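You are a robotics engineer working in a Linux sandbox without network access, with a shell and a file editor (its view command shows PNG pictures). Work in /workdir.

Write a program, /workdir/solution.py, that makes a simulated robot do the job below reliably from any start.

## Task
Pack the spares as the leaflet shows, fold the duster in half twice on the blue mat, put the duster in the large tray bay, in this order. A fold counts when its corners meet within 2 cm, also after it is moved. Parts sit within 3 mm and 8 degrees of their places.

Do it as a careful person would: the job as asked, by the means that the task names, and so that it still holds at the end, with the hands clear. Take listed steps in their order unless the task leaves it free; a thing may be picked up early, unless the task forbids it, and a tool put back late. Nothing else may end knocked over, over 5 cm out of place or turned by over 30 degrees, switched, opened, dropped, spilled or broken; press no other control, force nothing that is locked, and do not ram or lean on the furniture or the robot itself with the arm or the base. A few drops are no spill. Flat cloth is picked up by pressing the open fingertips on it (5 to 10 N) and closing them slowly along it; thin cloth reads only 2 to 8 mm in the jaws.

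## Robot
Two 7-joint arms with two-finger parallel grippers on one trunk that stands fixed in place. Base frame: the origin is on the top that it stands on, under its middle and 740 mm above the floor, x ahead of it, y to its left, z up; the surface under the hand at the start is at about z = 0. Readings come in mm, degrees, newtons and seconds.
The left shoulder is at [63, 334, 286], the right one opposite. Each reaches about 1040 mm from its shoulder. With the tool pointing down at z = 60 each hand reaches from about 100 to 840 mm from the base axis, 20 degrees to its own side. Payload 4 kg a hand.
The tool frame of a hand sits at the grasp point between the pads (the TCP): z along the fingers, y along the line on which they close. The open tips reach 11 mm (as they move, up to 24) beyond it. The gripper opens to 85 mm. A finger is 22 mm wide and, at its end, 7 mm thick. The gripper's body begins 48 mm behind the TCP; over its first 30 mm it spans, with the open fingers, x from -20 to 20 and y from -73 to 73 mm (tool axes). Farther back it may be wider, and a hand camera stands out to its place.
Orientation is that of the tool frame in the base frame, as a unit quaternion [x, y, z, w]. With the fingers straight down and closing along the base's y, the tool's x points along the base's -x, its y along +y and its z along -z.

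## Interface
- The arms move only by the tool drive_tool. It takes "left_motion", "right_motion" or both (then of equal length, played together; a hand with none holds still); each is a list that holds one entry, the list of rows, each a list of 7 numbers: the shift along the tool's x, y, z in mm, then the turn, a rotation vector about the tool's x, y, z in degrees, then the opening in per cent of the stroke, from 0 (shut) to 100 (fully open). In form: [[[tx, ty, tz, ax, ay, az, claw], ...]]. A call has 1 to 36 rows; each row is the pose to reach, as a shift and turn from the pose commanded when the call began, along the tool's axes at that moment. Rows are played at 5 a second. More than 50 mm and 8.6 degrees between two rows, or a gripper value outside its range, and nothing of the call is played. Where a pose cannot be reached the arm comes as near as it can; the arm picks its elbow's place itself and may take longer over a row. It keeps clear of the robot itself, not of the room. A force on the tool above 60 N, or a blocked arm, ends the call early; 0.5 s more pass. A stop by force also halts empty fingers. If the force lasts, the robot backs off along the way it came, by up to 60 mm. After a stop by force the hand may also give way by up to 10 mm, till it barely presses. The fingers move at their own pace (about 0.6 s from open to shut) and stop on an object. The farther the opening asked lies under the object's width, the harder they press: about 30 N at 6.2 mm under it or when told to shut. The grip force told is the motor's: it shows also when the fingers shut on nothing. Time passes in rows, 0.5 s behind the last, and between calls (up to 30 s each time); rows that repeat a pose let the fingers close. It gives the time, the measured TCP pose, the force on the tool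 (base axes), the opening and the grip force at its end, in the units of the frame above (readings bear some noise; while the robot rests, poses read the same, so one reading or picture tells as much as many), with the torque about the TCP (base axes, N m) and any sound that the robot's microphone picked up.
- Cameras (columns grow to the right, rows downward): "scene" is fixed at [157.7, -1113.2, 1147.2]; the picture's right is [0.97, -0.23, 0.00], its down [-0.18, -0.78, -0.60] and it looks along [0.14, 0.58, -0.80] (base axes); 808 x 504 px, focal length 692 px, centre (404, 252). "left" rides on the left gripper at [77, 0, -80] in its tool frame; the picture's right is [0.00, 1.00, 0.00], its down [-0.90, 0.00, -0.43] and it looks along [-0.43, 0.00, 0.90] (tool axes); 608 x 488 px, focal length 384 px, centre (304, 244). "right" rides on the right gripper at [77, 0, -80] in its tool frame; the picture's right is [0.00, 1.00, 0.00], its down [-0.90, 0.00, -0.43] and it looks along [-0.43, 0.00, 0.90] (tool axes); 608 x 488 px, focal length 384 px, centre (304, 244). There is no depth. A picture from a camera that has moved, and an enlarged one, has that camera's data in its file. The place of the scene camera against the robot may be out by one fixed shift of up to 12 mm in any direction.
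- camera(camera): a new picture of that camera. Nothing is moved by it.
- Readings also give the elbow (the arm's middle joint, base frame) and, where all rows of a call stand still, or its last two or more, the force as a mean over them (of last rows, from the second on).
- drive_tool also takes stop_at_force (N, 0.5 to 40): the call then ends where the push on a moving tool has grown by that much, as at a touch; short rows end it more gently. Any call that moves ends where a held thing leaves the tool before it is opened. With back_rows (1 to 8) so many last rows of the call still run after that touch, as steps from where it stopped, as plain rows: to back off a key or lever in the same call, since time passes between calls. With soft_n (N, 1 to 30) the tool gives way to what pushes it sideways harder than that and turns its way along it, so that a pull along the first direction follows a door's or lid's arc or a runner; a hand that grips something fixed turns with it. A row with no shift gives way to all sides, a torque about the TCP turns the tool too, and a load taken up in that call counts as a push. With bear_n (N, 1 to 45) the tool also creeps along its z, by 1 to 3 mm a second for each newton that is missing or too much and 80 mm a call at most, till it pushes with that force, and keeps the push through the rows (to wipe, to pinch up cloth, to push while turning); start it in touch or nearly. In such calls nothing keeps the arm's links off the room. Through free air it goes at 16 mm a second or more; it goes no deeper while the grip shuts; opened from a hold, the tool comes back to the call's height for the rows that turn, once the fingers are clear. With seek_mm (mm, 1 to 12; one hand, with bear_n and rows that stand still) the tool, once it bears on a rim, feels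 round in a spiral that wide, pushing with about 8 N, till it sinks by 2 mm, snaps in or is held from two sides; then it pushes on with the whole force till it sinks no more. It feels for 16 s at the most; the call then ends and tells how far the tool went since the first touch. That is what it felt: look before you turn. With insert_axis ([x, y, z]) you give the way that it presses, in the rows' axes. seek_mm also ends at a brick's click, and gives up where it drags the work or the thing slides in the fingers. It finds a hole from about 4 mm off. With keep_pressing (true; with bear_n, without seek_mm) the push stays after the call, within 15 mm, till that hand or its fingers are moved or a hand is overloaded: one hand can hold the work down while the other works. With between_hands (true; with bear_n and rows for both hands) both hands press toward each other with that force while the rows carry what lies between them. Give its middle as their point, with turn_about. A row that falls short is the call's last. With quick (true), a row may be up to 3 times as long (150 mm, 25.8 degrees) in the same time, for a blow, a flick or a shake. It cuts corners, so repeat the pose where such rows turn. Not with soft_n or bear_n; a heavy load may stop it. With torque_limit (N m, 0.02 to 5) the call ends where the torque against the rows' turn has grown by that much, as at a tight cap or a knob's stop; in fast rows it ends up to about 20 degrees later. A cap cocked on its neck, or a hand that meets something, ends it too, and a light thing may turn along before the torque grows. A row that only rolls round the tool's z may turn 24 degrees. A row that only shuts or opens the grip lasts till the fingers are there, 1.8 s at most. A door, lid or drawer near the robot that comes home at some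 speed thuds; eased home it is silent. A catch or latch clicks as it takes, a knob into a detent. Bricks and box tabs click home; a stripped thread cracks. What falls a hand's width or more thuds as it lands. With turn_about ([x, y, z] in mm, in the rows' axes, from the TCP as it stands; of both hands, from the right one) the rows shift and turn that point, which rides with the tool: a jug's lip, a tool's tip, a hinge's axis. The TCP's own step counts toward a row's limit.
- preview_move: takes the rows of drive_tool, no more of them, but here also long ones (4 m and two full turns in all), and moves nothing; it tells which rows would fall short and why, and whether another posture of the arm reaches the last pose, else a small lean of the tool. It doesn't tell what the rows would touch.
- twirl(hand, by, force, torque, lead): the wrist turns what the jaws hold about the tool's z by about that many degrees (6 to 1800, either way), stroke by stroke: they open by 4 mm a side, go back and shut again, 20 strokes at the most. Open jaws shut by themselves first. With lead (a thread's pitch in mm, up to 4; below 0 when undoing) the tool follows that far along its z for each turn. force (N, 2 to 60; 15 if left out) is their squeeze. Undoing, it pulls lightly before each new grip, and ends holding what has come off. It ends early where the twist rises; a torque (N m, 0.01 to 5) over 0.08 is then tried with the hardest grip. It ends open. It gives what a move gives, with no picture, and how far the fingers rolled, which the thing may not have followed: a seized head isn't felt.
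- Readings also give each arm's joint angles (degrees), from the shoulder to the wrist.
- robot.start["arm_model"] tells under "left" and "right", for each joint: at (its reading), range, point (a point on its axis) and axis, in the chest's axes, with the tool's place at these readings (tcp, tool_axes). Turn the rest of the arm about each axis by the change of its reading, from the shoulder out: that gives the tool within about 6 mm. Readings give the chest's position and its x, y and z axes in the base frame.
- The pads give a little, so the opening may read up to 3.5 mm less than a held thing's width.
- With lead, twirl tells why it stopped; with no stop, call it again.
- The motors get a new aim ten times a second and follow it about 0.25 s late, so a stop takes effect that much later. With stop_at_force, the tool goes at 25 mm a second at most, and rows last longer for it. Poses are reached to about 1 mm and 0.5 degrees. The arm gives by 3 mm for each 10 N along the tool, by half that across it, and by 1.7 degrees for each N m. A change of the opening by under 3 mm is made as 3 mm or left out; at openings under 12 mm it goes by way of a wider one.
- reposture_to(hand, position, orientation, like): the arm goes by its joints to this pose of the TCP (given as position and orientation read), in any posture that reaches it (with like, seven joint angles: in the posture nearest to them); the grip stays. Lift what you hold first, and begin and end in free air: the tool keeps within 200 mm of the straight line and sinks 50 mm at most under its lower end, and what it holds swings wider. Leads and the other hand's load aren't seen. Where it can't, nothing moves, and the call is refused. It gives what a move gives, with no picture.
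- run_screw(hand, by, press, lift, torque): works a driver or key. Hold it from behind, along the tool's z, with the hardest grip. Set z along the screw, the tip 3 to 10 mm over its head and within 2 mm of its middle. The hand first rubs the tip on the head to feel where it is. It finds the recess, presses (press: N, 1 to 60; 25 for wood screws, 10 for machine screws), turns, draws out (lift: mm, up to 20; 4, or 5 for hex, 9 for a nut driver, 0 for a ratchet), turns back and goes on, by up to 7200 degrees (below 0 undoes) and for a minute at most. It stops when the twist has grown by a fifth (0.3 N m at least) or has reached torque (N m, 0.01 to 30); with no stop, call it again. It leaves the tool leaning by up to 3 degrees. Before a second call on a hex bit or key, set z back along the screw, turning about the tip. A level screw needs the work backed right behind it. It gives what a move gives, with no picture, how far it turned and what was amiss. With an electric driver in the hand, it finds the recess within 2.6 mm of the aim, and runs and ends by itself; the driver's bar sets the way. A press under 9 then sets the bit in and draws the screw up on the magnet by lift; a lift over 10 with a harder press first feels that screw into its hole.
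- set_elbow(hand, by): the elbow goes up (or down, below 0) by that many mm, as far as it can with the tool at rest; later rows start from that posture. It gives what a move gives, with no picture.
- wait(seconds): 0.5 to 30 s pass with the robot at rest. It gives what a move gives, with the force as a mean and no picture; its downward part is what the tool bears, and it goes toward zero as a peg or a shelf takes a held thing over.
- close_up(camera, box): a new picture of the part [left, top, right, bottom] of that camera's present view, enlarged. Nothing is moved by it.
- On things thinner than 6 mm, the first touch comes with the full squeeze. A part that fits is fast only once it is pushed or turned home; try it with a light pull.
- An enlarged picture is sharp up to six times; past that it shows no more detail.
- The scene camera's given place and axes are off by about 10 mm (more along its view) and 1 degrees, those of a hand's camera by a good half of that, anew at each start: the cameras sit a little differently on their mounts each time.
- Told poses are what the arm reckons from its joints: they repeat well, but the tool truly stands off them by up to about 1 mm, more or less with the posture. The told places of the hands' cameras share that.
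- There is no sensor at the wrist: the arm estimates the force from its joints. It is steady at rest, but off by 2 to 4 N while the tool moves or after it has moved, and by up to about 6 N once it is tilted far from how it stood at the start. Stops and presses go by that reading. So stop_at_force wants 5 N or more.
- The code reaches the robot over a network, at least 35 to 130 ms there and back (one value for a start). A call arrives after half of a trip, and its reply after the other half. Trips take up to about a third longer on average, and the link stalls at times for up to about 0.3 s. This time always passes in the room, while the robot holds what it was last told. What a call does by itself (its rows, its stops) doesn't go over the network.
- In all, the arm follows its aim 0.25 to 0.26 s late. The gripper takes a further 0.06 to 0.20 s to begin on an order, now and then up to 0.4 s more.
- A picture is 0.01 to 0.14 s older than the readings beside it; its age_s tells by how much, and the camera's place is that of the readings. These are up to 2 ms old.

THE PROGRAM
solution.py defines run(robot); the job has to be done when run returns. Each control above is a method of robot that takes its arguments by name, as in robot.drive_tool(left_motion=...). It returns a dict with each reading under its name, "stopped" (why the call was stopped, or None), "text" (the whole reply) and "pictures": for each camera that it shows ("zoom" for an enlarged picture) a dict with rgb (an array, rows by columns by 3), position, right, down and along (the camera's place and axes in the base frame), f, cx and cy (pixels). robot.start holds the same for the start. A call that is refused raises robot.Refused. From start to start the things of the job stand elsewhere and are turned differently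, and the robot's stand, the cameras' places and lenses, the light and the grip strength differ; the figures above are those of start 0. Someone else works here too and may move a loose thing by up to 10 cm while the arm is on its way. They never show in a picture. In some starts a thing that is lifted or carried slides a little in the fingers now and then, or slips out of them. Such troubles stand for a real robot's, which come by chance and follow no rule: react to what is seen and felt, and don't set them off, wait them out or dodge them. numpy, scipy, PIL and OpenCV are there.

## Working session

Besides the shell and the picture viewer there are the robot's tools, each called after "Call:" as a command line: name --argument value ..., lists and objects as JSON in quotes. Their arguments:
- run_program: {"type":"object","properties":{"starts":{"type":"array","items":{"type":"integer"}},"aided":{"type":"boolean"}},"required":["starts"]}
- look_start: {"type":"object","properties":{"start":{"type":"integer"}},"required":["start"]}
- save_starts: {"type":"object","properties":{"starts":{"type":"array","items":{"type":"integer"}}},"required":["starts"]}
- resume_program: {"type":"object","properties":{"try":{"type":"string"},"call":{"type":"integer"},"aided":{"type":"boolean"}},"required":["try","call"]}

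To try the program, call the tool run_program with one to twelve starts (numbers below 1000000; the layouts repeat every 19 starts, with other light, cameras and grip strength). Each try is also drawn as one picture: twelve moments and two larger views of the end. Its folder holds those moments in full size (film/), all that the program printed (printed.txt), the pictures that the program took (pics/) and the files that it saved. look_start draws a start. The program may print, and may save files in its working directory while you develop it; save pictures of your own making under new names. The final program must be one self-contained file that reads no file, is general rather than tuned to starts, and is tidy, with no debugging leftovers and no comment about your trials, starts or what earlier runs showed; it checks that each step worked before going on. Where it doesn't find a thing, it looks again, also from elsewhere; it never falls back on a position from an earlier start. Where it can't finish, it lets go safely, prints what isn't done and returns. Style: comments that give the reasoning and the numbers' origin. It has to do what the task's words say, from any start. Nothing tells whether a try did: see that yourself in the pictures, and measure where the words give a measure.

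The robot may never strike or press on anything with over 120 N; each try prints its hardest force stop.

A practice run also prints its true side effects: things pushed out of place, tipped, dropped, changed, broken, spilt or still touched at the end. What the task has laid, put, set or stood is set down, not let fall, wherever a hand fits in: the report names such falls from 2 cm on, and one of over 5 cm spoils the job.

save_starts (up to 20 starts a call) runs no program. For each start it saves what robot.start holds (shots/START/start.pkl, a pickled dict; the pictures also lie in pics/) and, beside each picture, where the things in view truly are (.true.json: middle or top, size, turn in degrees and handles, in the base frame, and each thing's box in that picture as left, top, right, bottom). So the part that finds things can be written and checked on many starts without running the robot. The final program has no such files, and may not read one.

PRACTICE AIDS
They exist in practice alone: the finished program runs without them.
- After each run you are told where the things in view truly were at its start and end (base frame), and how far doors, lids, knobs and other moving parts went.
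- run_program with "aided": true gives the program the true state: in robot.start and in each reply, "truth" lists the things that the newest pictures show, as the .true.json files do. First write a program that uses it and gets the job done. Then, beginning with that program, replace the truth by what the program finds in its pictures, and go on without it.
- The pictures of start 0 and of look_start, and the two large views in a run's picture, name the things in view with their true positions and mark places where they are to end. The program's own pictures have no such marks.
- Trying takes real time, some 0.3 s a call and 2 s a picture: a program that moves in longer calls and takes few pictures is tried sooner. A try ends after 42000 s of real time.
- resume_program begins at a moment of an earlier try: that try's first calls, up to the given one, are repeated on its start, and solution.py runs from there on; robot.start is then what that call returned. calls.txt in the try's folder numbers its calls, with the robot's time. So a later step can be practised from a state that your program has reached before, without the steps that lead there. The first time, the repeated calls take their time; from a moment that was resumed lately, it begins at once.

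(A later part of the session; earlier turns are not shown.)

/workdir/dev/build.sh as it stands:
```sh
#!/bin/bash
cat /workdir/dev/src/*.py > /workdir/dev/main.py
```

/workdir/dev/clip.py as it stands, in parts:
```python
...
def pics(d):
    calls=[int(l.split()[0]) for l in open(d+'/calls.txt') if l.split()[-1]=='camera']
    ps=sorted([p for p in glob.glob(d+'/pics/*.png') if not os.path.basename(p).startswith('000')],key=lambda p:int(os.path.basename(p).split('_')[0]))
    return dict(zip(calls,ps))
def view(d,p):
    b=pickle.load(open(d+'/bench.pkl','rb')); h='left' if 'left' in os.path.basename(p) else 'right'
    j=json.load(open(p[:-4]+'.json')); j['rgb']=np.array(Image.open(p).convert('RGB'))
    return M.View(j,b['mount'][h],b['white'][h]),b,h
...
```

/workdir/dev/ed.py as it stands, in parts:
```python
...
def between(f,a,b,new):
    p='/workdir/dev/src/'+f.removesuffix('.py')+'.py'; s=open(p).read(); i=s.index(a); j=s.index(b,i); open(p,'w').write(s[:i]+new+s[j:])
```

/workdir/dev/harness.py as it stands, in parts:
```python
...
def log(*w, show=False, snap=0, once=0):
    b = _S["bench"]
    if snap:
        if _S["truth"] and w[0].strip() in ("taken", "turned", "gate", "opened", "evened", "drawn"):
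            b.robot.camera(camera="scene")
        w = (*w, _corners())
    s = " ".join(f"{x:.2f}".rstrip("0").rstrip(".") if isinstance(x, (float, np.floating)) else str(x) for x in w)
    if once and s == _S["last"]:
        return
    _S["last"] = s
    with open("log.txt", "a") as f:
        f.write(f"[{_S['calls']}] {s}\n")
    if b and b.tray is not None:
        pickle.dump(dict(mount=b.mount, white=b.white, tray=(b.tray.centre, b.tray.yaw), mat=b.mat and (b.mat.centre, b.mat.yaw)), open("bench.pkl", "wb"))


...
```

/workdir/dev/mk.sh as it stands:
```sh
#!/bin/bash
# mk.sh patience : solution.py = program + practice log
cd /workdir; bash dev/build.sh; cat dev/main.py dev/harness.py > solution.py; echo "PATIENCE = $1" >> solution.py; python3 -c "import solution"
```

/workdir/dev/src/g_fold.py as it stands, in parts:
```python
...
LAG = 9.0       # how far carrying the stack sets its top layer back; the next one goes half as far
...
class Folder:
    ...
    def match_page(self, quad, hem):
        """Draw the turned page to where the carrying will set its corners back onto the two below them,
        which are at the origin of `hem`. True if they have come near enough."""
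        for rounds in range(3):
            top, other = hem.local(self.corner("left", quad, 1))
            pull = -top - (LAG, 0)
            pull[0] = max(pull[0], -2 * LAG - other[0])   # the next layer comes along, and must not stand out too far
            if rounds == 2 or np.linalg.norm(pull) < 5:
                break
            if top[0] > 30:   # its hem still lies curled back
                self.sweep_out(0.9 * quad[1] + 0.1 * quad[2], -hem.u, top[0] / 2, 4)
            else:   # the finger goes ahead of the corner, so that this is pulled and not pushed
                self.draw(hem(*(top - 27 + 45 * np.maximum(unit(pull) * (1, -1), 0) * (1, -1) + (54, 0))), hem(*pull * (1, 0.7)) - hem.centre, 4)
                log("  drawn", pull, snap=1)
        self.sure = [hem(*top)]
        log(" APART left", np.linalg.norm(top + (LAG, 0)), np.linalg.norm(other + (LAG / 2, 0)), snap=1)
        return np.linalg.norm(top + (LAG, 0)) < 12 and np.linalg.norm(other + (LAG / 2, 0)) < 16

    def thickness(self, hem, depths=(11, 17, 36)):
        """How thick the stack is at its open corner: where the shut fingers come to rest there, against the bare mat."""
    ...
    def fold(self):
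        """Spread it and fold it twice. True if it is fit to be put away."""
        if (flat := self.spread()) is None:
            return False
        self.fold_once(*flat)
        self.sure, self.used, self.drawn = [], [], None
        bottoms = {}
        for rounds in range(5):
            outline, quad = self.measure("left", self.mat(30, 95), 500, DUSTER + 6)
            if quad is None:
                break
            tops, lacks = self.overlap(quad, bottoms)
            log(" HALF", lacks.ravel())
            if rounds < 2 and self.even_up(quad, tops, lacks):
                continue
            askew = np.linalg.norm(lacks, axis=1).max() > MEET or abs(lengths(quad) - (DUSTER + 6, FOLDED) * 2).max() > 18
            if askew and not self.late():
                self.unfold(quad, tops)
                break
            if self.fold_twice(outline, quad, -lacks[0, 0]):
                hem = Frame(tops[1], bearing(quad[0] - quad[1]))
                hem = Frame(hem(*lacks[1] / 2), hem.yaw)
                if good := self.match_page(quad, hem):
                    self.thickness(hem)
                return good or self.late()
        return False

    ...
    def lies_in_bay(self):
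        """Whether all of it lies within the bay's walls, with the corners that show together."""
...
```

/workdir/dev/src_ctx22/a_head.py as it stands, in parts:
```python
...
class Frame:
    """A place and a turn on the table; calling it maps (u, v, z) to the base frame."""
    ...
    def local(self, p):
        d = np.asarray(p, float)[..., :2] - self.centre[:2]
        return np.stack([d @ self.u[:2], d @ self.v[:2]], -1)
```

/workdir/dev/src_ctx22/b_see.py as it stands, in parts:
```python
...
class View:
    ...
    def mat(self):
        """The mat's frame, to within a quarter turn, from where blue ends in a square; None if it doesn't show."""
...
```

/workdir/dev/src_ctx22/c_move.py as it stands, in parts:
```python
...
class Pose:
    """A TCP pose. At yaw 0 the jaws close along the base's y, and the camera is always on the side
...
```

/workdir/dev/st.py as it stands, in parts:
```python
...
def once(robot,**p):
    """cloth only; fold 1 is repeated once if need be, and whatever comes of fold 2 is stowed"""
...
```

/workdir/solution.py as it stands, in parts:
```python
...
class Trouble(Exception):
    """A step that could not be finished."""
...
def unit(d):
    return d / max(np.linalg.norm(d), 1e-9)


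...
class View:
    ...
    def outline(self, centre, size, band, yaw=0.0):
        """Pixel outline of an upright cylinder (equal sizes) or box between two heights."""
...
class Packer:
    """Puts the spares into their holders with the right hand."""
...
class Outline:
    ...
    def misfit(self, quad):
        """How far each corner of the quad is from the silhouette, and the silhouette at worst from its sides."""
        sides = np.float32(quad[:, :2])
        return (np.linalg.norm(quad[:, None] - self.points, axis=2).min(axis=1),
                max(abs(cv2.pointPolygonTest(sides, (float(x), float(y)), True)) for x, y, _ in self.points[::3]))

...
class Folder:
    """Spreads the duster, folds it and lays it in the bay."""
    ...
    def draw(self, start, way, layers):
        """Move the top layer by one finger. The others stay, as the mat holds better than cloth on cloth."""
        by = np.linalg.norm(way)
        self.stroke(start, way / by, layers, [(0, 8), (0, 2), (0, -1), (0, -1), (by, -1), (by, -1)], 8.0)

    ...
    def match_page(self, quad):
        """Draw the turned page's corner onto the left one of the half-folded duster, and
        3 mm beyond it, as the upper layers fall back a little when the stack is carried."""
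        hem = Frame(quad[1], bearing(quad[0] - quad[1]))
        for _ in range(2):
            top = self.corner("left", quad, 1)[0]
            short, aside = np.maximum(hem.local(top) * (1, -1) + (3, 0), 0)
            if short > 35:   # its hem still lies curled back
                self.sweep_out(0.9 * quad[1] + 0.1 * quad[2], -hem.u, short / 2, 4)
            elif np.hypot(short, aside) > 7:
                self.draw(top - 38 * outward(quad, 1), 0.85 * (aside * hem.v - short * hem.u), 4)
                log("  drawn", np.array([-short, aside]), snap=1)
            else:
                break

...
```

```bash
cd /workdir; cat > /tmp/e2.py <<'E'
import sys; sys.path.insert(0,'dev'); from ed import *
sub('g_fold','pull = -top - (LAG, 0)\n','pull = np.clip(top, (-LAG - 3, 0), (-LAG, 4)) - top\n')
between('g_fold','                self.draw(hem(*(top - 27','                log("  drawn"','''                ahead = 27 + 45 * np.maximum(unit(pull) * (1, -1), 0)
                self.draw(hem(*top + ahead * (1, -1)), pull[0] * hem.u + 0.7 * pull[1] * hem.v, 4)
''')
sub('g_fold','''                if good := self.match_page(quad, hem):
                    self.thickness(hem)
''','''                good = self.match_page(quad, hem)
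                self.thickness(hem)
''')
E
python /tmp/e2.py
sed -i 's/"evened", "drawn")/"evened", "drawn", "felt")/' dev/harness.py
cat > dev/once.py <<'E'


# practice: with the aid, cloth only and one attempt
_run, _fold_once2, _survey, _flat = run, Folder.fold_once, Folder.survey, Folder.lies_flat


def _last(s, *a):
    global PATIENCE
    PATIENCE = 0
    return _fold_once2(s, *a)


def _short_survey(s, *a):
    if s.arms.now["time_s"] > 440:
        raise Trouble("practice limit")
    return _survey(s, *a)


def _lax_flat(s, outline, limit):
    if limit > 14:
        return _flat(s, outline, limit)
    quad = _flat(s, outline, 23)
    return quad if quad is not None and outline.misfit(quad)[0].max() < 14 else None


def run(robot):
    global PATIENCE
    if "truth" in robot.start:
        PATIENCE = 360
        Packer.survey = Packer.pack_all = lambda s: None
        Packer.misplaced = lambda s: []
        Folder.fold_once, Folder.survey, Folder.lies_flat = _last, _short_survey, _lax_flat
    _run(robot)
E
bash dev/mk.sh 3600; cat dev/once.py >> solution.py; sed -n '/def match_page/,/def stow/p' solution.py; ls dev/*mock* dev/*fake* 2>/dev/null
```

```text
    def match_page(self, quad, hem):
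        """Draw the turned page to where the carrying will set its corners back onto the two below them,
        which are at the origin of `hem`. True if they have come near enough."""
        for rounds in range(3):
            top, other = hem.local(self.corner("left", quad, 1))
            pull = np.clip(top, (-LAG - 3, 0), (-LAG, 4)) - top
            pull[0] = max(pull[0], -2 * LAG - other[0])   # the next layer comes along, and must not stand out too far
            if rounds == 2 or np.linalg.norm(pull) < 5:
                break
            if top[0] > 30:   # its hem still lies curled back
                self.sweep_out(0.9 * quad[1] + 0.1 * quad[2], -hem.u, top[0] / 2, 4)
            else:   # the finger goes ahead of the corner, so that this is pulled and not pushed
                ahead = 27 + 45 * np.maximum(unit(pull) * (1, -1), 0)
                self.draw(hem(*top + ahead * (1, -1)), pull[0] * hem.u + 0.7 * pull[1] * hem.v, 4)
                log("  drawn", pull, snap=1)
        self.sure = [hem(*top)]
        log(" APART left", np.linalg.norm(top + (LAG, 0)), np.linalg.norm(other + (LAG / 2, 0)), snap=1)
        return np.linalg.norm(top + (LAG, 0)) < 12 and np.linalg.norm(other + (LAG / 2, 0)) < 16

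    def thickness(self, hem, depths=(11, 17, 36)):
        """How thick the stack is at its open corner: where the shut fingers come to rest there, against the bare mat."""
        arms, way, heights = self.arms, unit(hem.v - hem.u), []
        for place in (hem(-50, -10), *(hem.centre - (depth - 7) * way for depth in depths)):
            press = [self.pressing("left", place, 135 + wrap(bearing(way) - 45, 180), 4 * bool(heights), z) for z in (35, 14, 6, 1, -4, -4, -4)]
            arms.go(left=[arms.aim["left"].but(place=at_height(arms.aim["left"].place, max(arms.aim["left"].place[2], 70))), *press])
            heights.append(arms.measured("left").place[2])
            log("   press", heights[-1], arms.force("left"), press[-1].yaw, press[-1].lean)
        arms.lift(110, "left")
        log("  felt", self.mat.local(hem.centre), np.array(heights[1:]) - heights[0], snap=1)

    def measure(self, hand, place, height=330, length=FOLDED):
        """Outline and corners of the folded duster, the open right and left ones first; no corners unless
        it is about half its width by this length. A pleat may take 30 mm off a side and do no harm."""
        self.bench.park(OTHER[hand])
        outline = self.view_of(hand, place, height)
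        if not outline.area:
            return outline, None
        quad = outline.quad(self.mat.yaw)
        log(" measure", lengths(quad), *outline.misfit(quad), outline.whole, snap=1)
        return outline, quad if np.all(abs(lengths(quad) - (length, FOLDED) * 2) < 33) else None

    def fold(self):
        """Spread it and fold it twice. True if it is fit to be put away."""
        if (flat := self.spread()) is None:
            return False
        self.fold_once(*flat)
        self.sure, self.used, self.drawn = [], [], None
        bottoms = {}
        for rounds in range(5):
            outline, quad = self.measure("left", self.mat(30, 95), 500, DUSTER + 6)
            if quad is None:
                break
            tops, lacks = self.overlap(quad, bottoms)
            log(" HALF", lacks.ravel())
            if rounds < 2 and self.even_up(quad, tops, lacks):
                continue
            askew = np.linalg.norm(lacks, axis=1).max() > MEET or abs(lengths(quad) - (DUSTER + 6, FOLDED) * 2).max() > 18
            if askew and not self.late():
                self.unfold(quad, tops)
                break
            if self.fold_twice(outline, quad, -lacks[0, 0]):
                hem = Frame(tops[1], bearing(quad[0] - quad[1]))
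                hem = Frame(hem(*lacks[1] / 2), hem.yaw)
                good = self.match_page(quad, hem)
                self.thickness(hem)
                return good or self.late()
        return False

    # ---- putting away

    def stow(self):
```

```bash
cd /workdir; cat > /tmp/t1.py <<'E'
import sys,glob; sys.path.insert(0,'/workdir/dev')
from clip import *
import types
M.log=lambda *w,**k: print('   ',*w)
np.set_printoptions(precision=1,suppress=True)
for s in (44,47,48,54,55):
    d=f'/workdir/runs/198_start{s}'; m=pics(d); ks=[k for k in m if 'right' in m[k]][-3:]
    ks=[k for k in ks if k>max(m)-12]
    v,b,h=view(d,m[ks[0]]); v2,_,_=view(d,m[ks[-1]])
    B=types.SimpleNamespace(arms=types.SimpleNamespace(now={}),mat=M.Frame(*b['mat']),tray=M.Frame(*b['tray']),park=lambda h:None)
    q=[v,v2]; B.look=lambda h,p:q.pop(0)
    F=M.Folder(B); print(s,F.lies_in_bay())
# match_page with made-up corners
hem=M.Frame(B.mat(-105,157),B.mat.yaw); quad=np.array([B.mat(170,157,5),B.mat(-107,160,5),B.mat(-107,20,5),B.mat(170,20,5)])
for t,o in (((-24,2),(-25,1)),((4,-8),(0,0)),((-10,12),(-10,11)),((5,-3),(-15,2)),((45,-3),(0,0))):
    F.corner=lambda *a:(hem(*t),hem(*o)); F.draw=lambda s,w,l:print('draw',hem.local(s),hem.local(w+hem.centre),w); F.sweep_out=lambda *a:print('sweep',a)
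    print(t,o,F.match_page(quad,hem))
class A:
    aim={'left':M.Pose((200,50,200),270,gap=0.0)}
    def go(s,**k): print([ (np.round(B.mat.local(p.place)),round(p.place[2],1),round(p.yaw),p.gap) for p in k['left']][1::3])
    def measured(s,h): return s.aim[h]
    def force(s,h): return 0
    def lift(s,*a): pass
F.arms=A(); F.thickness(hem)
E
python /tmp/t1.py; python -c "import solution"
```

```text
     measure [122.7 132.3 133.5 147.7] [ 2.1  7.6  5.  11.8] 13.290158382462144 True
      corner 1 [285.   -1.2] [285.7  -9.3] [291.1  -5.6]
     APART right 6.595011265128315 8.162819470107179 -21.248469876742917
44 True
     measure [157.4 150.6 117.3 139.3] [ 9.9  5.7 11.8  1.3] 10.150886875381062 True
      corner 1 [289.6  10.6] [302.6   4.5] [291.1   4.7]
     APART right 11.470812512856025 14.395857033241668 -6.607870383470129
47 False
     measure [131.6 144.9 136.1 138.1] [2.  4.1 8.2 0.9] 6.381220359543805 False
      corner 1 [303.3   2.9] [305.1  -3.6] [308.8   3.3]
     APART right 7.8724394625781775 6.792394990769073 -9.088163078037809
48 True
     measure [128.1 146.6 134.3 134.9] [5.4 5.3 7.1 3.5] 10.42250714673067 False
      corner 1 [299.9  13.3] [306.    4.8] [298.6   8.9]
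     APART right 8.42565883896132 10.439353294001522 -9.122761251238401
54 True
     measure [133.3 135.3 133.  143.9] [0.9 0.5 1.8 0.6] 3.767999353331641 False
      corner 1 [307.1  -2.7] [307.4  -3. ] [306.1  -3.8]
     APART right 1.4649627375275567 0.38225099390857553 -6.748948303601836
55 True
draw [ 48. -25.] [12. -0.] [ 8.5 -8.5  0. ]
      drawn [12.  0.]
draw [ 48. -25.] [12. -0.] [ 8.5 -8.5  0. ]
      drawn [12.  0.]
     APART left 15.132745950421556 20.52437575177379
(-24, 2) (-25, 1) False
draw [ 31. -35.] [-13.    5.6] [-5.2 13.2  0. ]
      drawn [-13.   8.]
draw [ 31. -35.] [-13.    5.6] [-5.2 13.2  0. ]
      drawn [-13.   8.]
     APART left 15.264337522473742 4.5
(4, -8) (0, 0) False
draw [ 17. -60.] [-0.  -5.6] [-4. -4.  0.]
      drawn [ 0. -8.]
draw [ 17. -60.] [-0.  -5.6] [-4. -4.  0.]
      drawn [ 0. -8.]
     APART left 12.0415945787923 12.29837387624884
(-10, 12) (-10, 11) False
     APART left 14.317821063276357 10.688779163215981
(5, -3) (-15, 2) False
sweep (array([187.4, -20.1,   5. ]), array([-0.7,  0.7, -0. ]), np.float64(22.499999999999996), 4)
sweep (array([187.4, -20.1,   5. ]), array([-0.7,  0.7, -0. ]), np.float64(22.499999999999996), 4)
     APART left 54.08326913195983 4.5
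(45, -3) (0, 0) False
[(array([-155.,  147.]), np.float64(62.0), 180, 0.0), (array([-155.,  147.]), np.float64(28.0), 180, 0.0), (array([-155.,  147.]), np.float64(23.0), 180, 0.0)]
       press 200.0 0 179.91210037594522 [0. 0. 0.]
[(array([-102.,  154.]), np.float64(65.4), 180, 0.0), (array([-102.,  154.]), np.float64(31.4), 180, 0.0), (array([-102.,  154.]), np.float64(26.4), 180, 0.0)]
       press 200.0 0 179.91210037594522 [0. 0. 0.]
[(array([-98., 150.]), np.float64(65.4), 180, 0.0), (array([-98., 150.]), np.float64(31.4), 180, 0.0), (array([-98., 150.]), np.float64(26.4), 180, 0.0)]
       press 200.0 0 179.91210037594522 [0. 0. 0.]
[(array([-84., 136.]), np.float64(65.4), 180, 0.0), (array([-84., 136.]), np.float64(31.4), 180, 0.0), (array([-84., 136.]), np.float64(26.4), 180, 0.0)]
       press 200.0 0 179.91210037594522 [0. 0. 0.]
      felt [-105.  157.] [0. 0. 0.]
```

Call:
run_program --starts '[56,57,58,59,60,61,62,63,64,65,66,67]' --aided true

```text
start 56: the program ran to its end; ended at 437 s after 191 calls; force stops 0; side effects: none; picture: runs/199_start56/film.png
truly, at the start (base frame, mm): spares tray middle [354.0, -403.0, 12.0], turned -45.0 degrees; red wire nozzle middle [574.0, -561.0, 23.0], turned -42.0 degrees; yellow wire nozzle middle [394.0, -611.0, 23.0], turned -33.0 degrees; green wire nozzle middle [541.0, -606.0, 23.0], turned -32.0 degrees; spare sensor middle [604.0, -425.0, 23.0], turned -52.0 degrees; oil dropper middle [635.0, -475.0, 37.0], turned -31.0 degrees; grease pot middle [485.0, -641.0, 16.0], turned -74.0 degrees; test wire spool middle [503.0, -471.0, 17.0], turned -49.0 degrees; fuse pack middle [452.0, -533.0, 16.0], turned -23.0 degrees; duster middle [148.0, -157.0, 23.0], its own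 corners [[51.0, -182.0, 16.0], [137.0, -205.0, 5.0], [158.0, -205.0, 18.0], [185.0, -83.0, 4.0]], 24% lying open; blue mat top [124.0, -166.0, 3.0], turned -45.0 degrees; large tray bay top [309.0, -448.0, 4.0], turned -45.0 degrees; leaflet middle [594.0, -119.0, 133.0], turned -36.0 degrees
truly, at the end (base frame, mm): spares tray middle [354.0, -403.0, 12.0], turned -45.0 degrees; red wire nozzle middle [574.0, -561.0, 23.0], turned -42.0 degrees; yellow wire nozzle middle [394.0, -611.0, 23.0], turned -33.0 degrees; green wire nozzle middle [541.0, -606.0, 23.0], turned -32.0 degrees; spare sensor middle [604.0, -425.0, 23.0], turned -52.0 degrees; oil dropper middle [635.0, -475.0, 37.0], turned -31.0 degrees; grease pot middle [485.0, -641.0, 16.0], turned -74.0 degrees; test wire spool middle [503.0, -471.0, 17.0], turned -49.0 degrees; fuse pack middle [452.0, -533.0, 16.0], turned -23.0 degrees; duster middle [321.0, -459.0, 9.0], its own corners [[332.0, -372.0, 13.0], [329.0, -368.0, 5.0], [330.0, -364.0, 6.0], [339.0, -368.0, 13.0]], 26% lying open; blue mat top [124.0, -166.0, 3.0], turned -45.0 degrees; large tray bay top [309.0, -448.0, 4.0], turned -45.0 degrees
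Done: the spares are packed, and the folded duster lies in the bay.

start 57: the program ran to its end; ended at 457 s after 188 calls; force stops 0; side effects: none; picture: runs/199_start57/film.png
truly, at the start (base frame, mm): spares tray middle [389.0, -438.0, 12.0], turned -45.0 degrees; red wire nozzle middle [608.0, -462.0, 23.0], turned -26.0 degrees; yellow wire nozzle middle [434.0, -600.0, 23.0], turned -18.0 degrees; green wire nozzle middle [576.0, -572.0, 23.0], turned -57.0 degrees; spare sensor middle [660.0, -409.0, 23.0], turned -68.0 degrees; oil dropper middle [600.0, -630.0, 37.0], turned -82.0 degrees; grease pot middle [521.0, -691.0, 16.0], turned -14.0 degrees; test wire spool middle [541.0, -516.0, 17.0], turned -57.0 degrees; fuse pack middle [497.0, -552.0, 16.0], turned -34.0 degrees; duster middle [184.0, -192.0, 23.0], its own corners [[86.0, -217.0, 16.0], [173.0, -241.0, 5.0], [193.0, -240.0, 18.0], [220.0, -118.0, 4.0]], 24% lying open; blue mat top [159.0, -202.0, 3.0], turned -45.0 degrees; large tray bay top [344.0, -483.0, 4.0], turned -45.0 degrees; leaflet middle [567.0, -94.0, 133.0], turned -63.0 degrees
truly, at the end (base frame, mm): spares tray middle [389.0, -438.0, 12.0], turned -45.0 degrees; red wire nozzle middle [608.0, -462.0, 23.0], turned -26.0 degrees; yellow wire nozzle middle [434.0, -600.0, 23.0], turned -18.0 degrees; green wire nozzle middle [576.0, -572.0, 23.0], turned -57.0 degrees; spare sensor middle [660.0, -409.0, 23.0], turned -68.0 degrees; oil dropper middle [600.0, -630.0, 37.0], turned -82.0 degrees; grease pot middle [521.0, -691.0, 16.0], turned -14.0 degrees; test wire spool middle [541.0, -516.0, 17.0], turned -57.0 degrees; fuse pack middle [497.0, -552.0, 16.0], turned -34.0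 degrees; duster middle [220.0, -162.0, 5.0], its own corners [[27.0, -156.0, 11.0], [224.0, 31.0, 1.0], [413.0, -165.0, 1.0], [214.0, -336.0, 4.0]], 99% lying open; blue mat top [159.0, -202.0, 3.0], turned -45.0 degrees; large tray bay top [344.0, -483.0, 4.0], turned -45.0 degrees
An attempt at the duster broke off: practice limit.
Not done: the duster is not folded and put away (it does not lie in the bay with its corners together).

start 58: the program ran to its end; ended at 611 s after 263 calls; force stops 0; side effects: none; picture: runs/199_start58/film.png
truly, at the start (base frame, mm): spares tray middle [354.0, -403.0, 12.0], turned -45.0 degrees; red wire nozzle middle [577.0, -396.0, 23.0], turned -83.0 degrees; yellow wire nozzle middle [415.0, -602.0, 23.0], turned -61.0 degrees; green wire nozzle middle [588.0, -547.0, 23.0], turned -43.0 degrees; spare sensor middle [564.0, -450.0, 23.0], turned -37.0 degrees; oil dropper middle [628.0, -462.0, 37.0], turned -27.0 degrees; grease pot middle [480.0, -595.0, 16.0], turned -67.0 degrees; test wire spool middle [499.0, -496.0, 17.0], turned -12.0 degrees; fuse pack middle [359.0, -629.0, 16.0], turned -25.0 degrees; duster middle [148.0, -157.0, 23.0], its own corners [[51.0, -182.0, 16.0], [137.0, -205.0, 5.0], [158.0, -205.0, 18.0], [185.0, -83.0, 4.0]], 24% lying open; blue mat top [124.0, -166.0, 3.0], turned -45.0 degrees; large tray bay top [309.0, -448.0, 4.0], turned -45.0 degrees; leaflet middle [586.0, -112.0, 133.0], turned -34.0 degrees
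truly, at the end (base frame, mm): spares tray middle [357.0, -408.0, 12.0], turned -43.0 degrees; red wire nozzle middle [577.0, -396.0, 23.0], turned -83.0 degrees; yellow wire nozzle middle [415.0, -602.0, 23.0], turned -61.0 degrees; green wire nozzle middle [588.0, -547.0, 23.0], turned -43.0 degrees; spare sensor middle [564.0, -450.0, 23.0], turned -37.0 degrees; oil dropper middle [628.0, -462.0, 37.0], turned -27.0 degrees; grease pot middle [480.0, -595.0, 16.0], turned -67.0 degrees; test wire spool middle [499.0, -496.0, 17.0], turned -12.0 degrees; fuse pack middle [359.0, -629.0, 16.0], turned -25.0 degrees; duster middle [327.0, -463.0, 12.0], its own corners [[329.0, -378.0, 5.0], [329.0, -377.0, 25.0], [330.0, -368.0, 10.0], [327.0, -380.0, 6.0]], 24% lying open; blue mat top [124.0, -166.0, 3.0], turned -45.0 degrees; large tray bay top [314.0, -454.0, 4.0], turned -43.0 degrees
Done: the spares are packed, and the folded duster lies in the bay.

start 59: the program ran to its end; ended at 548 s after 246 calls; force stops 0; side effects: none; picture: runs/199_start59/film.png
truly, at the start (base frame, mm): spares tray middle [389.0, -438.0, 12.0], turned -45.0 degrees; red wire nozzle middle [576.0, -645.0, 23.0], turned -29.0 degrees; yellow wire nozzle middle [417.0, -675.0, 23.0], turned -8.0 degrees; green wire nozzle middle [534.0, -682.0, 23.0], turned -29.0 degrees; spare sensor middle [574.0, -487.0, 23.0], turned -34.0 degrees; oil dropper middle [662.0, -529.0, 37.0], turned -29.0 degrees; grease pot middle [477.0, -666.0, 16.0], turned -54.0 degrees; test wire spool middle [530.0, -533.0, 17.0], turned -51.0 degrees; fuse pack middle [506.0, -614.0, 16.0], turned -10.0 degrees; duster middle [184.0, -192.0, 23.0], its own corners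 [[86.0, -217.0, 16.0], [173.0, -241.0, 5.0], [193.0, -240.0, 18.0], [220.0, -118.0, 4.0]], 24% lying open; blue mat top [159.0, -201.0, 3.0], turned -45.0 degrees; large tray bay top [344.0, -483.0, 4.0], turned -45.0 degrees; leaflet middle [563.0, -163.0, 133.0], turned -52.0 degrees
truly, at the end (base frame, mm): spares tray middle [389.0, -438.0, 12.0], turned -45.0 degrees; red wire nozzle middle [576.0, -645.0, 23.0], turned -29.0 degrees; yellow wire nozzle middle [417.0, -675.0, 23.0], turned -8.0 degrees; green wire nozzle middle [534.0, -682.0, 23.0], turned -29.0 degrees; spare sensor middle [574.0, -487.0, 23.0], turned -34.0 degrees; oil dropper middle [662.0, -529.0, 37.0], turned -29.0 degrees; grease pot middle [477.0, -666.0, 16.0], turned -54.0 degrees; test wire spool middle [530.0, -533.0, 17.0], turned -51.0 degrees; fuse pack middle [506.0, -614.0, 16.0], turned -10.0 degrees; duster middle [353.0, -490.0, 11.0], its own corners [[359.0, -388.0, 18.0], [370.0, -398.0, 11.0], [349.0, -417.0, 5.0], [366.0, -419.0, 28.0]], 26% lying open; blue mat top [159.0, -201.0, 3.0], turned -45.0 degrees; large tray bay top [344.0, -483.0, 4.0], turned -45.0 degrees; leaflet middle [570.0, -160.0, 133.0], turned -54.0 degrees
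The duster is not folded neatly enough.
Not done: the duster is not folded and put away (it does not lie in the bay with its corners together).

start 60: the program ran to its end; ended at 512 s after 207 calls; force stops 0; side effects: none; picture: runs/199_start60/film.png
truly, at the start (base frame, mm): spares tray middle [389.0, -438.0, 12.0], turned -45.0 degrees; red wire nozzle middle [581.0, -627.0, 23.0], turned -62.0 degrees; yellow wire nozzle middle [387.0, -651.0, 23.0], turned -61.0 degrees; green wire nozzle middle [572.0, -583.0, 23.0], turned -32.0 degrees; spare sensor middle [640.0, -463.0, 23.0], turned -20.0 degrees; oil dropper middle [648.0, -558.0, 37.0], turned -32.0 degrees; grease pot middle [454.0, -704.0, 16.0], turned -15.0 degrees; test wire spool middle [543.0, -535.0, 17.0], turned -78.0 degrees; fuse pack middle [472.0, -638.0, 16.0], turned -56.0 degrees; duster middle [184.0, -192.0, 23.0], its own corners [[86.0, -217.0, 16.0], [173.0, -241.0, 5.0], [193.0, -240.0, 18.0], [220.0, -118.0, 4.0]], 24% lying open; blue mat top [159.0, -201.0, 3.0], turned -45.0 degrees; large tray bay top [344.0, -483.0, 4.0], turned -45.0 degrees; leaflet middle [614.0, -139.0, 133.0], turned -54.0 degrees
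truly, at the end (base frame, mm): spares tray middle [389.0, -438.0, 12.0], turned -45.0 degrees; red wire nozzle middle [581.0, -627.0, 23.0], turned -62.0 degrees; yellow wire nozzle middle [387.0, -651.0, 23.0], turned -61.0 degrees; green wire nozzle middle [572.0, -583.0, 23.0], turned -32.0 degrees; spare sensor middle [640.0, -463.0, 23.0], turned -20.0 degrees; oil dropper middle [648.0, -558.0, 37.0], turned -32.0 degrees; grease pot middle [454.0, -704.0, 16.0], turned -15.0 degrees; test wire spool middle [543.0, -535.0, 17.0], turned -78.0 degrees; fuse pack middle [472.0, -638.0, 16.0], turned -56.0 degrees; duster middle [269.0, -112.0, 12.0], its own corners [[190.0, -207.0, 4.0], [183.0, 49.0, 1.0], [341.0, -131.0, 32.0], [405.0, -196.0, 4.0]], 44% lying open; blue mat top [159.0, -201.0, 3.0], turned -45.0 degrees; large tray bay top [344.0, -483.0, 4.0], turned -45.0 degrees
An attempt at the duster broke off: practice limit.
Not done: the duster is not folded and put away (it does not lie in the bay with its corners together).

start 61: the program ran to its end; ended at 420 s after 188 calls; force stops 0; side effects: none; picture: runs/199_start61/film.png
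truly, at the start (base frame, mm): spares tray middle [354.0, -403.0, 12.0], turned -45.0 degrees; red wire nozzle middle [575.0, -557.0, 23.0], turned -39.0 degrees; yellow wire nozzle middle [421.0, -592.0, 23.0], turned -28.0 degrees; green wire nozzle middle [384.0, -618.0, 23.0], turned -31.0 degrees; spare sensor middle [600.0, -439.0, 23.0], turned -41.0 degrees; oil dropper middle [596.0, -509.0, 37.0], turned -61.0 degrees; grease pot middle [436.0, -653.0, 16.0], turned -18.0 degrees; test wire spool middle [504.0, -490.0, 17.0], turned -46.0 degrees; fuse pack middle [447.0, -523.0, 16.0], turned -40.0 degrees; duster middle [148.0, -157.0, 23.0], its own corners [[51.0, -182.0, 16.0], [137.0, -205.0, 5.0], [158.0, -205.0, 18.0], [185.0, -83.0, 4.0]], 24% lying open; blue mat top [124.0, -166.0, 3.0], turned -45.0 degrees; large tray bay top [309.0, -448.0, 4.0], turned -45.0 degrees; leaflet middle [580.0, -166.0, 133.0], turned -54.0 degrees
truly, at the end (base frame, mm): spares tray middle [354.0, -403.0, 12.0], turned -45.0 degrees; red wire nozzle middle [575.0, -557.0, 23.0], turned -39.0 degrees; yellow wire nozzle middle [421.0, -592.0, 23.0], turned -28.0 degrees; green wire nozzle middle [384.0, -618.0, 23.0], turned -31.0 degrees; spare sensor middle [600.0, -439.0, 23.0], turned -41.0 degrees; oil dropper middle [596.0, -509.0, 37.0], turned -61.0 degrees; grease pot middle [436.0, -653.0, 16.0], turned -18.0 degrees; test wire spool middle [504.0, -490.0, 17.0], turned -46.0 degrees; fuse pack middle [447.0, -523.0, 16.0], turned -40.0 degrees; duster middle [329.0, -462.0, 9.0], its own corners [[329.0, -367.0, 12.0], [331.0, -370.0, 8.0], [329.0, -370.0, 5.0], [334.0, -377.0, 17.0]], 26% lying open; blue mat top [124.0, -166.0, 3.0], turned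 -45.0 degrees; large tray bay top [309.0, -448.0, 4.0], turned -45.0 degrees; leaflet middle [580.0, -166.0, 133.0], turned -54.0 degrees
Done: the spares are packed, and the folded duster lies in the bay.

start 62: the program ran to its end; ended at 425 s after 197 calls; force stops 0; side effects: none; picture: runs/199_start62/film.png
truly, at the start (base frame, mm): spares tray middle [389.0, -438.0, 12.0], turned -45.0 degrees; red wire nozzle middle [598.0, -586.0, 23.0], turned -48.0 degrees; yellow wire nozzle middle [369.0, -655.0, 23.0], turned -57.0 degrees; green wire nozzle middle [518.0, -644.0, 23.0], turned -29.0 degrees; spare sensor middle [606.0, -453.0, 23.0], turned -54.0 degrees; oil dropper middle [685.0, -488.0, 37.0], turned -16.0 degrees; grease pot middle [466.0, -682.0, 16.0], turned -34.0 degrees; test wire spool middle [532.0, -559.0, 17.0], turned -41.0 degrees; fuse pack middle [566.0, -499.0, 16.0], turned -11.0 degrees; duster middle [184.0, -192.0, 23.0], its own corners [[86.0, -217.0, 16.0], [173.0, -241.0, 5.0], [193.0, -240.0, 18.0], [220.0, -118.0, 4.0]], 24% lying open; blue mat top [159.0, -201.0, 3.0], turned -45.0 degrees; large tray bay top [344.0, -483.0, 4.0], turned -45.0 degrees; leaflet middle [588.0, -138.0, 133.0], turned -33.0 degrees
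truly, at the end (base frame, mm): spares tray middle [389.0, -438.0, 12.0], turned -45.0 degrees; red wire nozzle middle [598.0, -586.0, 23.0], turned -48.0 degrees; yellow wire nozzle middle [369.0, -655.0, 23.0], turned -57.0 degrees; green wire nozzle middle [518.0, -644.0, 23.0], turned -29.0 degrees; spare sensor middle [606.0, -453.0, 23.0], turned -54.0 degrees; oil dropper middle [685.0, -488.0, 37.0], turned -16.0 degrees; grease pot middle [466.0, -682.0, 16.0], turned -34.0 degrees; test wire spool middle [532.0, -559.0, 17.0], turned -41.0 degrees; fuse pack middle [566.0, -499.0, 16.0], turned -11.0 degrees; duster middle [360.0, -499.0, 9.0], its own corners [[365.0, -409.0, 15.0], [360.0, -411.0, 6.0], [364.0, -411.0, 7.0], [352.0, -400.0, 7.0]], 27% lying open; blue mat top [159.0, -201.0, 3.0], turned -45.0 degrees; large tray bay top [344.0, -483.0, 4.0], turned -45.0 degrees; leaflet middle [590.0, -137.0, 133.0], turned -33.0 degrees
The duster is not folded neatly enough.
Not done: the duster is not folded and put away (it does not lie in the bay with its corners together).

start 63: the program ran to its end; ended at 472 s after 201 calls; force stops 0; side effects: none; picture: runs/199_start63/film.png
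truly, at the start (base frame, mm): spares tray middle [389.0, -438.0, 12.0], turned -45.0 degrees; red wire nozzle middle [615.0, -474.0, 23.0], turned -31.0 degrees; yellow wire nozzle middle [413.0, -666.0, 23.0], turned -77.0 degrees; green wire nozzle middle [561.0, -465.0, 23.0], turned -75.0 degrees; spare sensor middle [615.0, -416.0, 23.0], turned -34.0 degrees; oil dropper middle [577.0, -654.0, 37.0], turned -20.0 degrees; grease pot middle [475.0, -701.0, 16.0], turned -46.0 degrees; test wire spool middle [552.0, -525.0, 17.0], turned -35.0 degrees; fuse pack middle [452.0, -638.0, 16.0], turned -69.0 degrees; duster middle [184.0, -192.0, 23.0], its own corners [[86.0, -217.0, 16.0], [173.0, -241.0, 5.0], [193.0, -240.0, 18.0], [220.0, -118.0, 4.0]], 24% lying open; blue mat top [159.0, -201.0, 3.0], turned -45.0 degrees; large tray bay top [344.0, -483.0, 4.0], turned -45.0 degrees; leaflet middle [606.0, -135.0, 133.0], turned -55.0 degrees
truly, at the end (base frame, mm): spares tray middle [389.0, -438.0, 12.0], turned -45.0 degrees; red wire nozzle middle [615.0, -474.0, 23.0], turned -31.0 degrees; yellow wire nozzle middle [413.0, -666.0, 23.0], turned -77.0 degrees; green wire nozzle middle [561.0, -465.0, 23.0], turned -75.0 degrees; spare sensor middle [615.0, -416.0, 23.0], turned -34.0 degrees; oil dropper middle [577.0, -654.0, 37.0], turned -20.0 degrees; grease pot middle [475.0, -701.0, 16.0], turned -46.0 degrees; test wire spool middle [552.0, -525.0, 17.0], turned -35.0 degrees; fuse pack middle [452.0, -638.0, 16.0], turned -69.0 degrees; duster middle [227.0, -169.0, 5.0], its own corners [[228.0, 23.0, 3.0], [400.0, -179.0, 4.0], [226.0, -358.0, 4.0], [35.0, -164.0, 4.0]], 95% lying open; blue mat top [159.0, -201.0, 3.0], turned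 -45.0 degrees; large tray bay top [344.0, -483.0, 4.0], turned -45.0 degrees; leaflet middle [606.0, -135.0, 133.0], turned -55.0 degrees
An attempt at the duster broke off: practice limit.
Not done: the duster is not folded and put away (it does not lie in the bay with its corners together).

start 64: the program ran to its end; ended at 456 s after 205 calls; force stops 0; side effects: none; picture: runs/199_start64/film.png
truly, at the start (base frame, mm): spares tray middle [354.0, -403.0, 12.0], turned -45.0 degrees; red wire nozzle middle [575.0, -561.0, 23.0], turned -18.0 degrees; yellow wire nozzle middle [359.0, -650.0, 23.0], turned -48.0 degrees; green wire nozzle middle [539.0, -516.0, 23.0], turned -22.0 degrees; spare sensor middle [571.0, -323.0, 23.0], turned -23.0 degrees; oil dropper middle [484.0, -583.0, 37.0], turned -52.0 degrees; grease pot middle [453.0, -638.0, 16.0], turned -64.0 degrees; test wire spool middle [504.0, -468.0, 17.0], turned -46.0 degrees; fuse pack middle [433.0, -551.0, 16.0], turned -58.0 degrees; duster middle [148.0, -157.0, 23.0], its own corners [[51.0, -182.0, 16.0], [137.0, -205.0, 5.0], [158.0, -205.0, 18.0], [185.0, -83.0, 4.0]], 24% lying open; large tray bay top [309.0, -448.0, 4.0], turned -45.0 degrees; leaflet middle [614.0, -134.0, 133.0], turned -49.0 degrees
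truly, at the end (base frame, mm): spares tray middle [354.0, -403.0, 12.0], turned -45.0 degrees; red wire nozzle middle [575.0, -561.0, 23.0], turned -18.0 degrees; yellow wire nozzle middle [359.0, -650.0, 23.0], turned -48.0 degrees; green wire nozzle middle [539.0, -516.0, 23.0], turned -22.0 degrees; spare sensor middle [571.0, -323.0, 23.0], turned -23.0 degrees; oil dropper middle [484.0, -583.0, 37.0], turned -52.0 degrees; grease pot middle [453.0, -638.0, 16.0], turned -64.0 degrees; test wire spool middle [504.0, -468.0, 17.0], turned -46.0 degrees; fuse pack middle [433.0, -551.0, 16.0], turned -58.0 degrees; duster middle [329.0, -466.0, 9.0], its own corners [[338.0, -373.0, 13.0], [331.0, -359.0, 10.0], [346.0, -379.0, 6.0], [324.0, -394.0, 5.0]], 29% lying open; blue mat top [124.0, -166.0, 3.0], turned -45.0 degrees; large tray bay top [309.0, -448.0, 4.0], turned -45.0 degrees
The duster is not folded neatly enough.
Not done: the duster is not folded and put away (it does not lie in the bay with its corners together).

start 65: the program ran to its end; ended at 465 s after 206 calls; force stops 0; side effects: none; picture: runs/199_start65/film.png
truly, at the start (base frame, mm): spares tray middle [389.0, -438.0, 12.0], turned -45.0 degrees; red wire nozzle middle [523.0, -565.0, 23.0], turned -50.0 degrees; yellow wire nozzle middle [429.0, -642.0, 23.0], turned -41.0 degrees; green wire nozzle middle [533.0, -613.0, 23.0], turned -33.0 degrees; spare sensor middle [596.0, -472.0, 23.0], turned -55.0 degrees; oil dropper middle [643.0, -579.0, 37.0], turned -14.0 degrees; grease pot middle [456.0, -700.0, 16.0], turned -74.0 degrees; test wire spool middle [551.0, -527.0, 17.0], turned -66.0 degrees; fuse pack middle [458.0, -602.0, 16.0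], turned -45.0 degrees; duster middle [184.0, -192.0, 23.0], its own corners [[86.0, -217.0, 16.0], [173.0, -241.0, 5.0], [193.0, -240.0, 18.0], [220.0, -118.0, 4.0]], 24% lying open; blue mat top [159.0, -201.0, 3.0], turned -45.0 degrees; large tray bay top [344.0, -483.0, 4.0], turned -45.0 degrees; leaflet middle [577.0, -136.0, 133.0], turned -48.0 degrees
truly, at the end (base frame, mm): spares tray middle [389.0, -438.0, 12.0], turned -45.0 degrees; red wire nozzle middle [523.0, -565.0, 23.0], turned -50.0 degrees; yellow wire nozzle middle [429.0, -642.0, 23.0], turned -41.0 degrees; green wire nozzle middle [533.0, -613.0, 23.0], turned -33.0 degrees; spare sensor middle [596.0, -472.0, 23.0], turned -55.0 degrees; oil dropper middle [643.0, -579.0, 37.0], turned -14.0 degrees; grease pot middle [456.0, -700.0, 16.0], turned -74.0 degrees; test wire spool middle [551.0, -527.0, 17.0], turned -66.0 degrees; fuse pack middle [458.0, -602.0, 16.0], turned -45.0 degrees; duster middle [353.0, -494.0, 11.0], its own corners [[364.0, -398.0, 16.0], [358.0, -402.0, 14.0], [360.0, -407.0, 5.0], [369.0, -416.0, 23.0]], 24% lying open; blue mat top [159.0, -201.0, 3.0], turned -45.0 degrees; large tray bay top [344.0, -483.0, 4.0], turned -45.0 degrees; leaflet middle [577.0, -136.0, 133.0], turned -48.0 degrees
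The duster is not folded neatly enough.
Not done: the duster is not folded and put away (it does not lie in the bay with its corners together).

start 66: the program ran to its end; ended at 513 s after 223 calls; force stops 0; side effects: none; picture: runs/199_start66/film.png
truly, at the start (base frame, mm): spares tray middle [354.0, -403.0, 12.0], turned -45.0 degrees; red wire nozzle middle [556.0, -579.0, 23.0], turned -59.0 degrees; yellow wire nozzle middle [342.0, -650.0, 23.0], turned -50.0 degrees; green wire nozzle middle [552.0, -517.0, 23.0], turned -19.0 degrees; spare sensor middle [527.0, -463.0, 23.0], turned -31.0 degrees; oil dropper middle [606.0, -474.0, 37.0], turned -43.0 degrees; grease pot middle [410.0, -589.0, 16.0], turned -84.0 degrees; test wire spool middle [490.0, -496.0, 17.0], turned -53.0 degrees; fuse pack middle [462.0, -541.0, 16.0], turned -55.0 degrees; duster middle [148.0, -157.0, 23.0], its own corners [[51.0, -182.0, 16.0], [137.0, -205.0, 5.0], [158.0, -205.0, 18.0], [185.0, -83.0, 4.0]], 24% lying open; blue mat top [124.0, -166.0, 3.0], turned -45.0 degrees; large tray bay top [309.0, -448.0, 4.0], turned -45.0 degrees; leaflet middle [575.0, -81.0, 133.0], turned -63.0 degrees
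truly, at the end (base frame, mm): spares tray middle [354.0, -403.0, 12.0], turned -45.0 degrees; red wire nozzle middle [556.0, -579.0, 23.0], turned -59.0 degrees; yellow wire nozzle middle [342.0, -650.0, 23.0], turned -50.0 degrees; green wire nozzle middle [552.0, -517.0, 23.0], turned -19.0 degrees; spare sensor middle [527.0, -463.0, 23.0], turned -31.0 degrees; oil dropper middle [606.0, -474.0, 37.0], turned -43.0 degrees; grease pot middle [410.0, -589.0, 16.0], turned -84.0 degrees; test wire spool middle [490.0, -496.0, 17.0], turned -53.0 degrees; fuse pack middle [462.0, -541.0, 16.0], turned -55.0 degrees; duster middle [325.0, -464.0, 10.0], its own corners [[343.0, -377.0, 16.0], [327.0, -391.0, 7.0], [332.0, -372.0, 6.0], [331.0, -371.0, 17.0]], 26% lying open; blue mat top [124.0, -166.0, 3.0], turned -45.0 degrees; large tray bay top [309.0, -448.0, 4.0], turned -45.0 degrees
The duster is not folded neatly enough.
Not done: the duster is not folded and put away (it does not lie in the bay with its corners together).

start 67: the program ran to its end; ended at 392 s after 184 calls; force stops 0; side effects: none; picture: runs/199_start67/film.png
truly, at the start (base frame, mm): spares tray middle [354.0, -403.0, 12.0], turned -45.0 degrees; red wire nozzle middle [553.0, -585.0, 23.0], turned -61.0 degrees; yellow wire nozzle middle [408.0, -583.0, 23.0], turned -62.0 degrees; green wire nozzle middle [376.0, -639.0, 23.0], turned -57.0 degrees; spare sensor middle [549.0, -464.0, 23.0], turned -45.0 degrees; oil dropper middle [599.0, -555.0, 37.0], turned -60.0 degrees; grease pot middle [427.0, -663.0, 16.0], turned -32.0 degrees; test wire spool middle [489.0, -510.0, 17.0], turned -55.0 degrees; fuse pack middle [451.0, -550.0, 16.0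], turned -40.0 degrees; duster middle [148.0, -157.0, 23.0], its own corners [[51.0, -182.0, 16.0], [137.0, -205.0, 5.0], [158.0, -205.0, 18.0], [185.0, -83.0, 4.0]], 24% lying open; blue mat top [124.0, -166.0, 3.0], turned -45.0 degrees; large tray bay top [309.0, -448.0, 4.0], turned -45.0 degrees; leaflet middle [590.0, -187.0, 133.0], turned -44.0 degrees
truly, at the end (base frame, mm): spares tray middle [354.0, -403.0, 12.0], turned -45.0 degrees; red wire nozzle middle [553.0, -585.0, 23.0], turned -61.0 degrees; yellow wire nozzle middle [408.0, -583.0, 23.0], turned -62.0 degrees; green wire nozzle middle [376.0, -639.0, 23.0], turned -57.0 degrees; spare sensor middle [549.0, -464.0, 23.0], turned -45.0 degrees; oil dropper middle [599.0, -555.0, 37.0], turned -60.0 degrees; grease pot middle [427.0, -663.0, 16.0], turned -32.0 degrees; test wire spool middle [489.0, -510.0, 17.0], turned -55.0 degrees; fuse pack middle [451.0, -550.0, 16.0], turned -40.0 degrees; duster middle [329.0, -467.0, 11.0], its own corners [[351.0, -389.0, 8.0], [334.0, -376.0, 14.0], [340.0, -379.0, 7.0], [342.0, -381.0, 9.0]], 25% lying open; blue mat top [124.0, -166.0, 3.0], turned -45.0 degrees; large tray bay top [309.0, -448.0, 4.0], turned -45.0 degrees; leaflet middle [590.0, -187.0, 133.0], turned -44.0 degrees
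Done: the spares are packed, and the folded duster lies in the bay.
```

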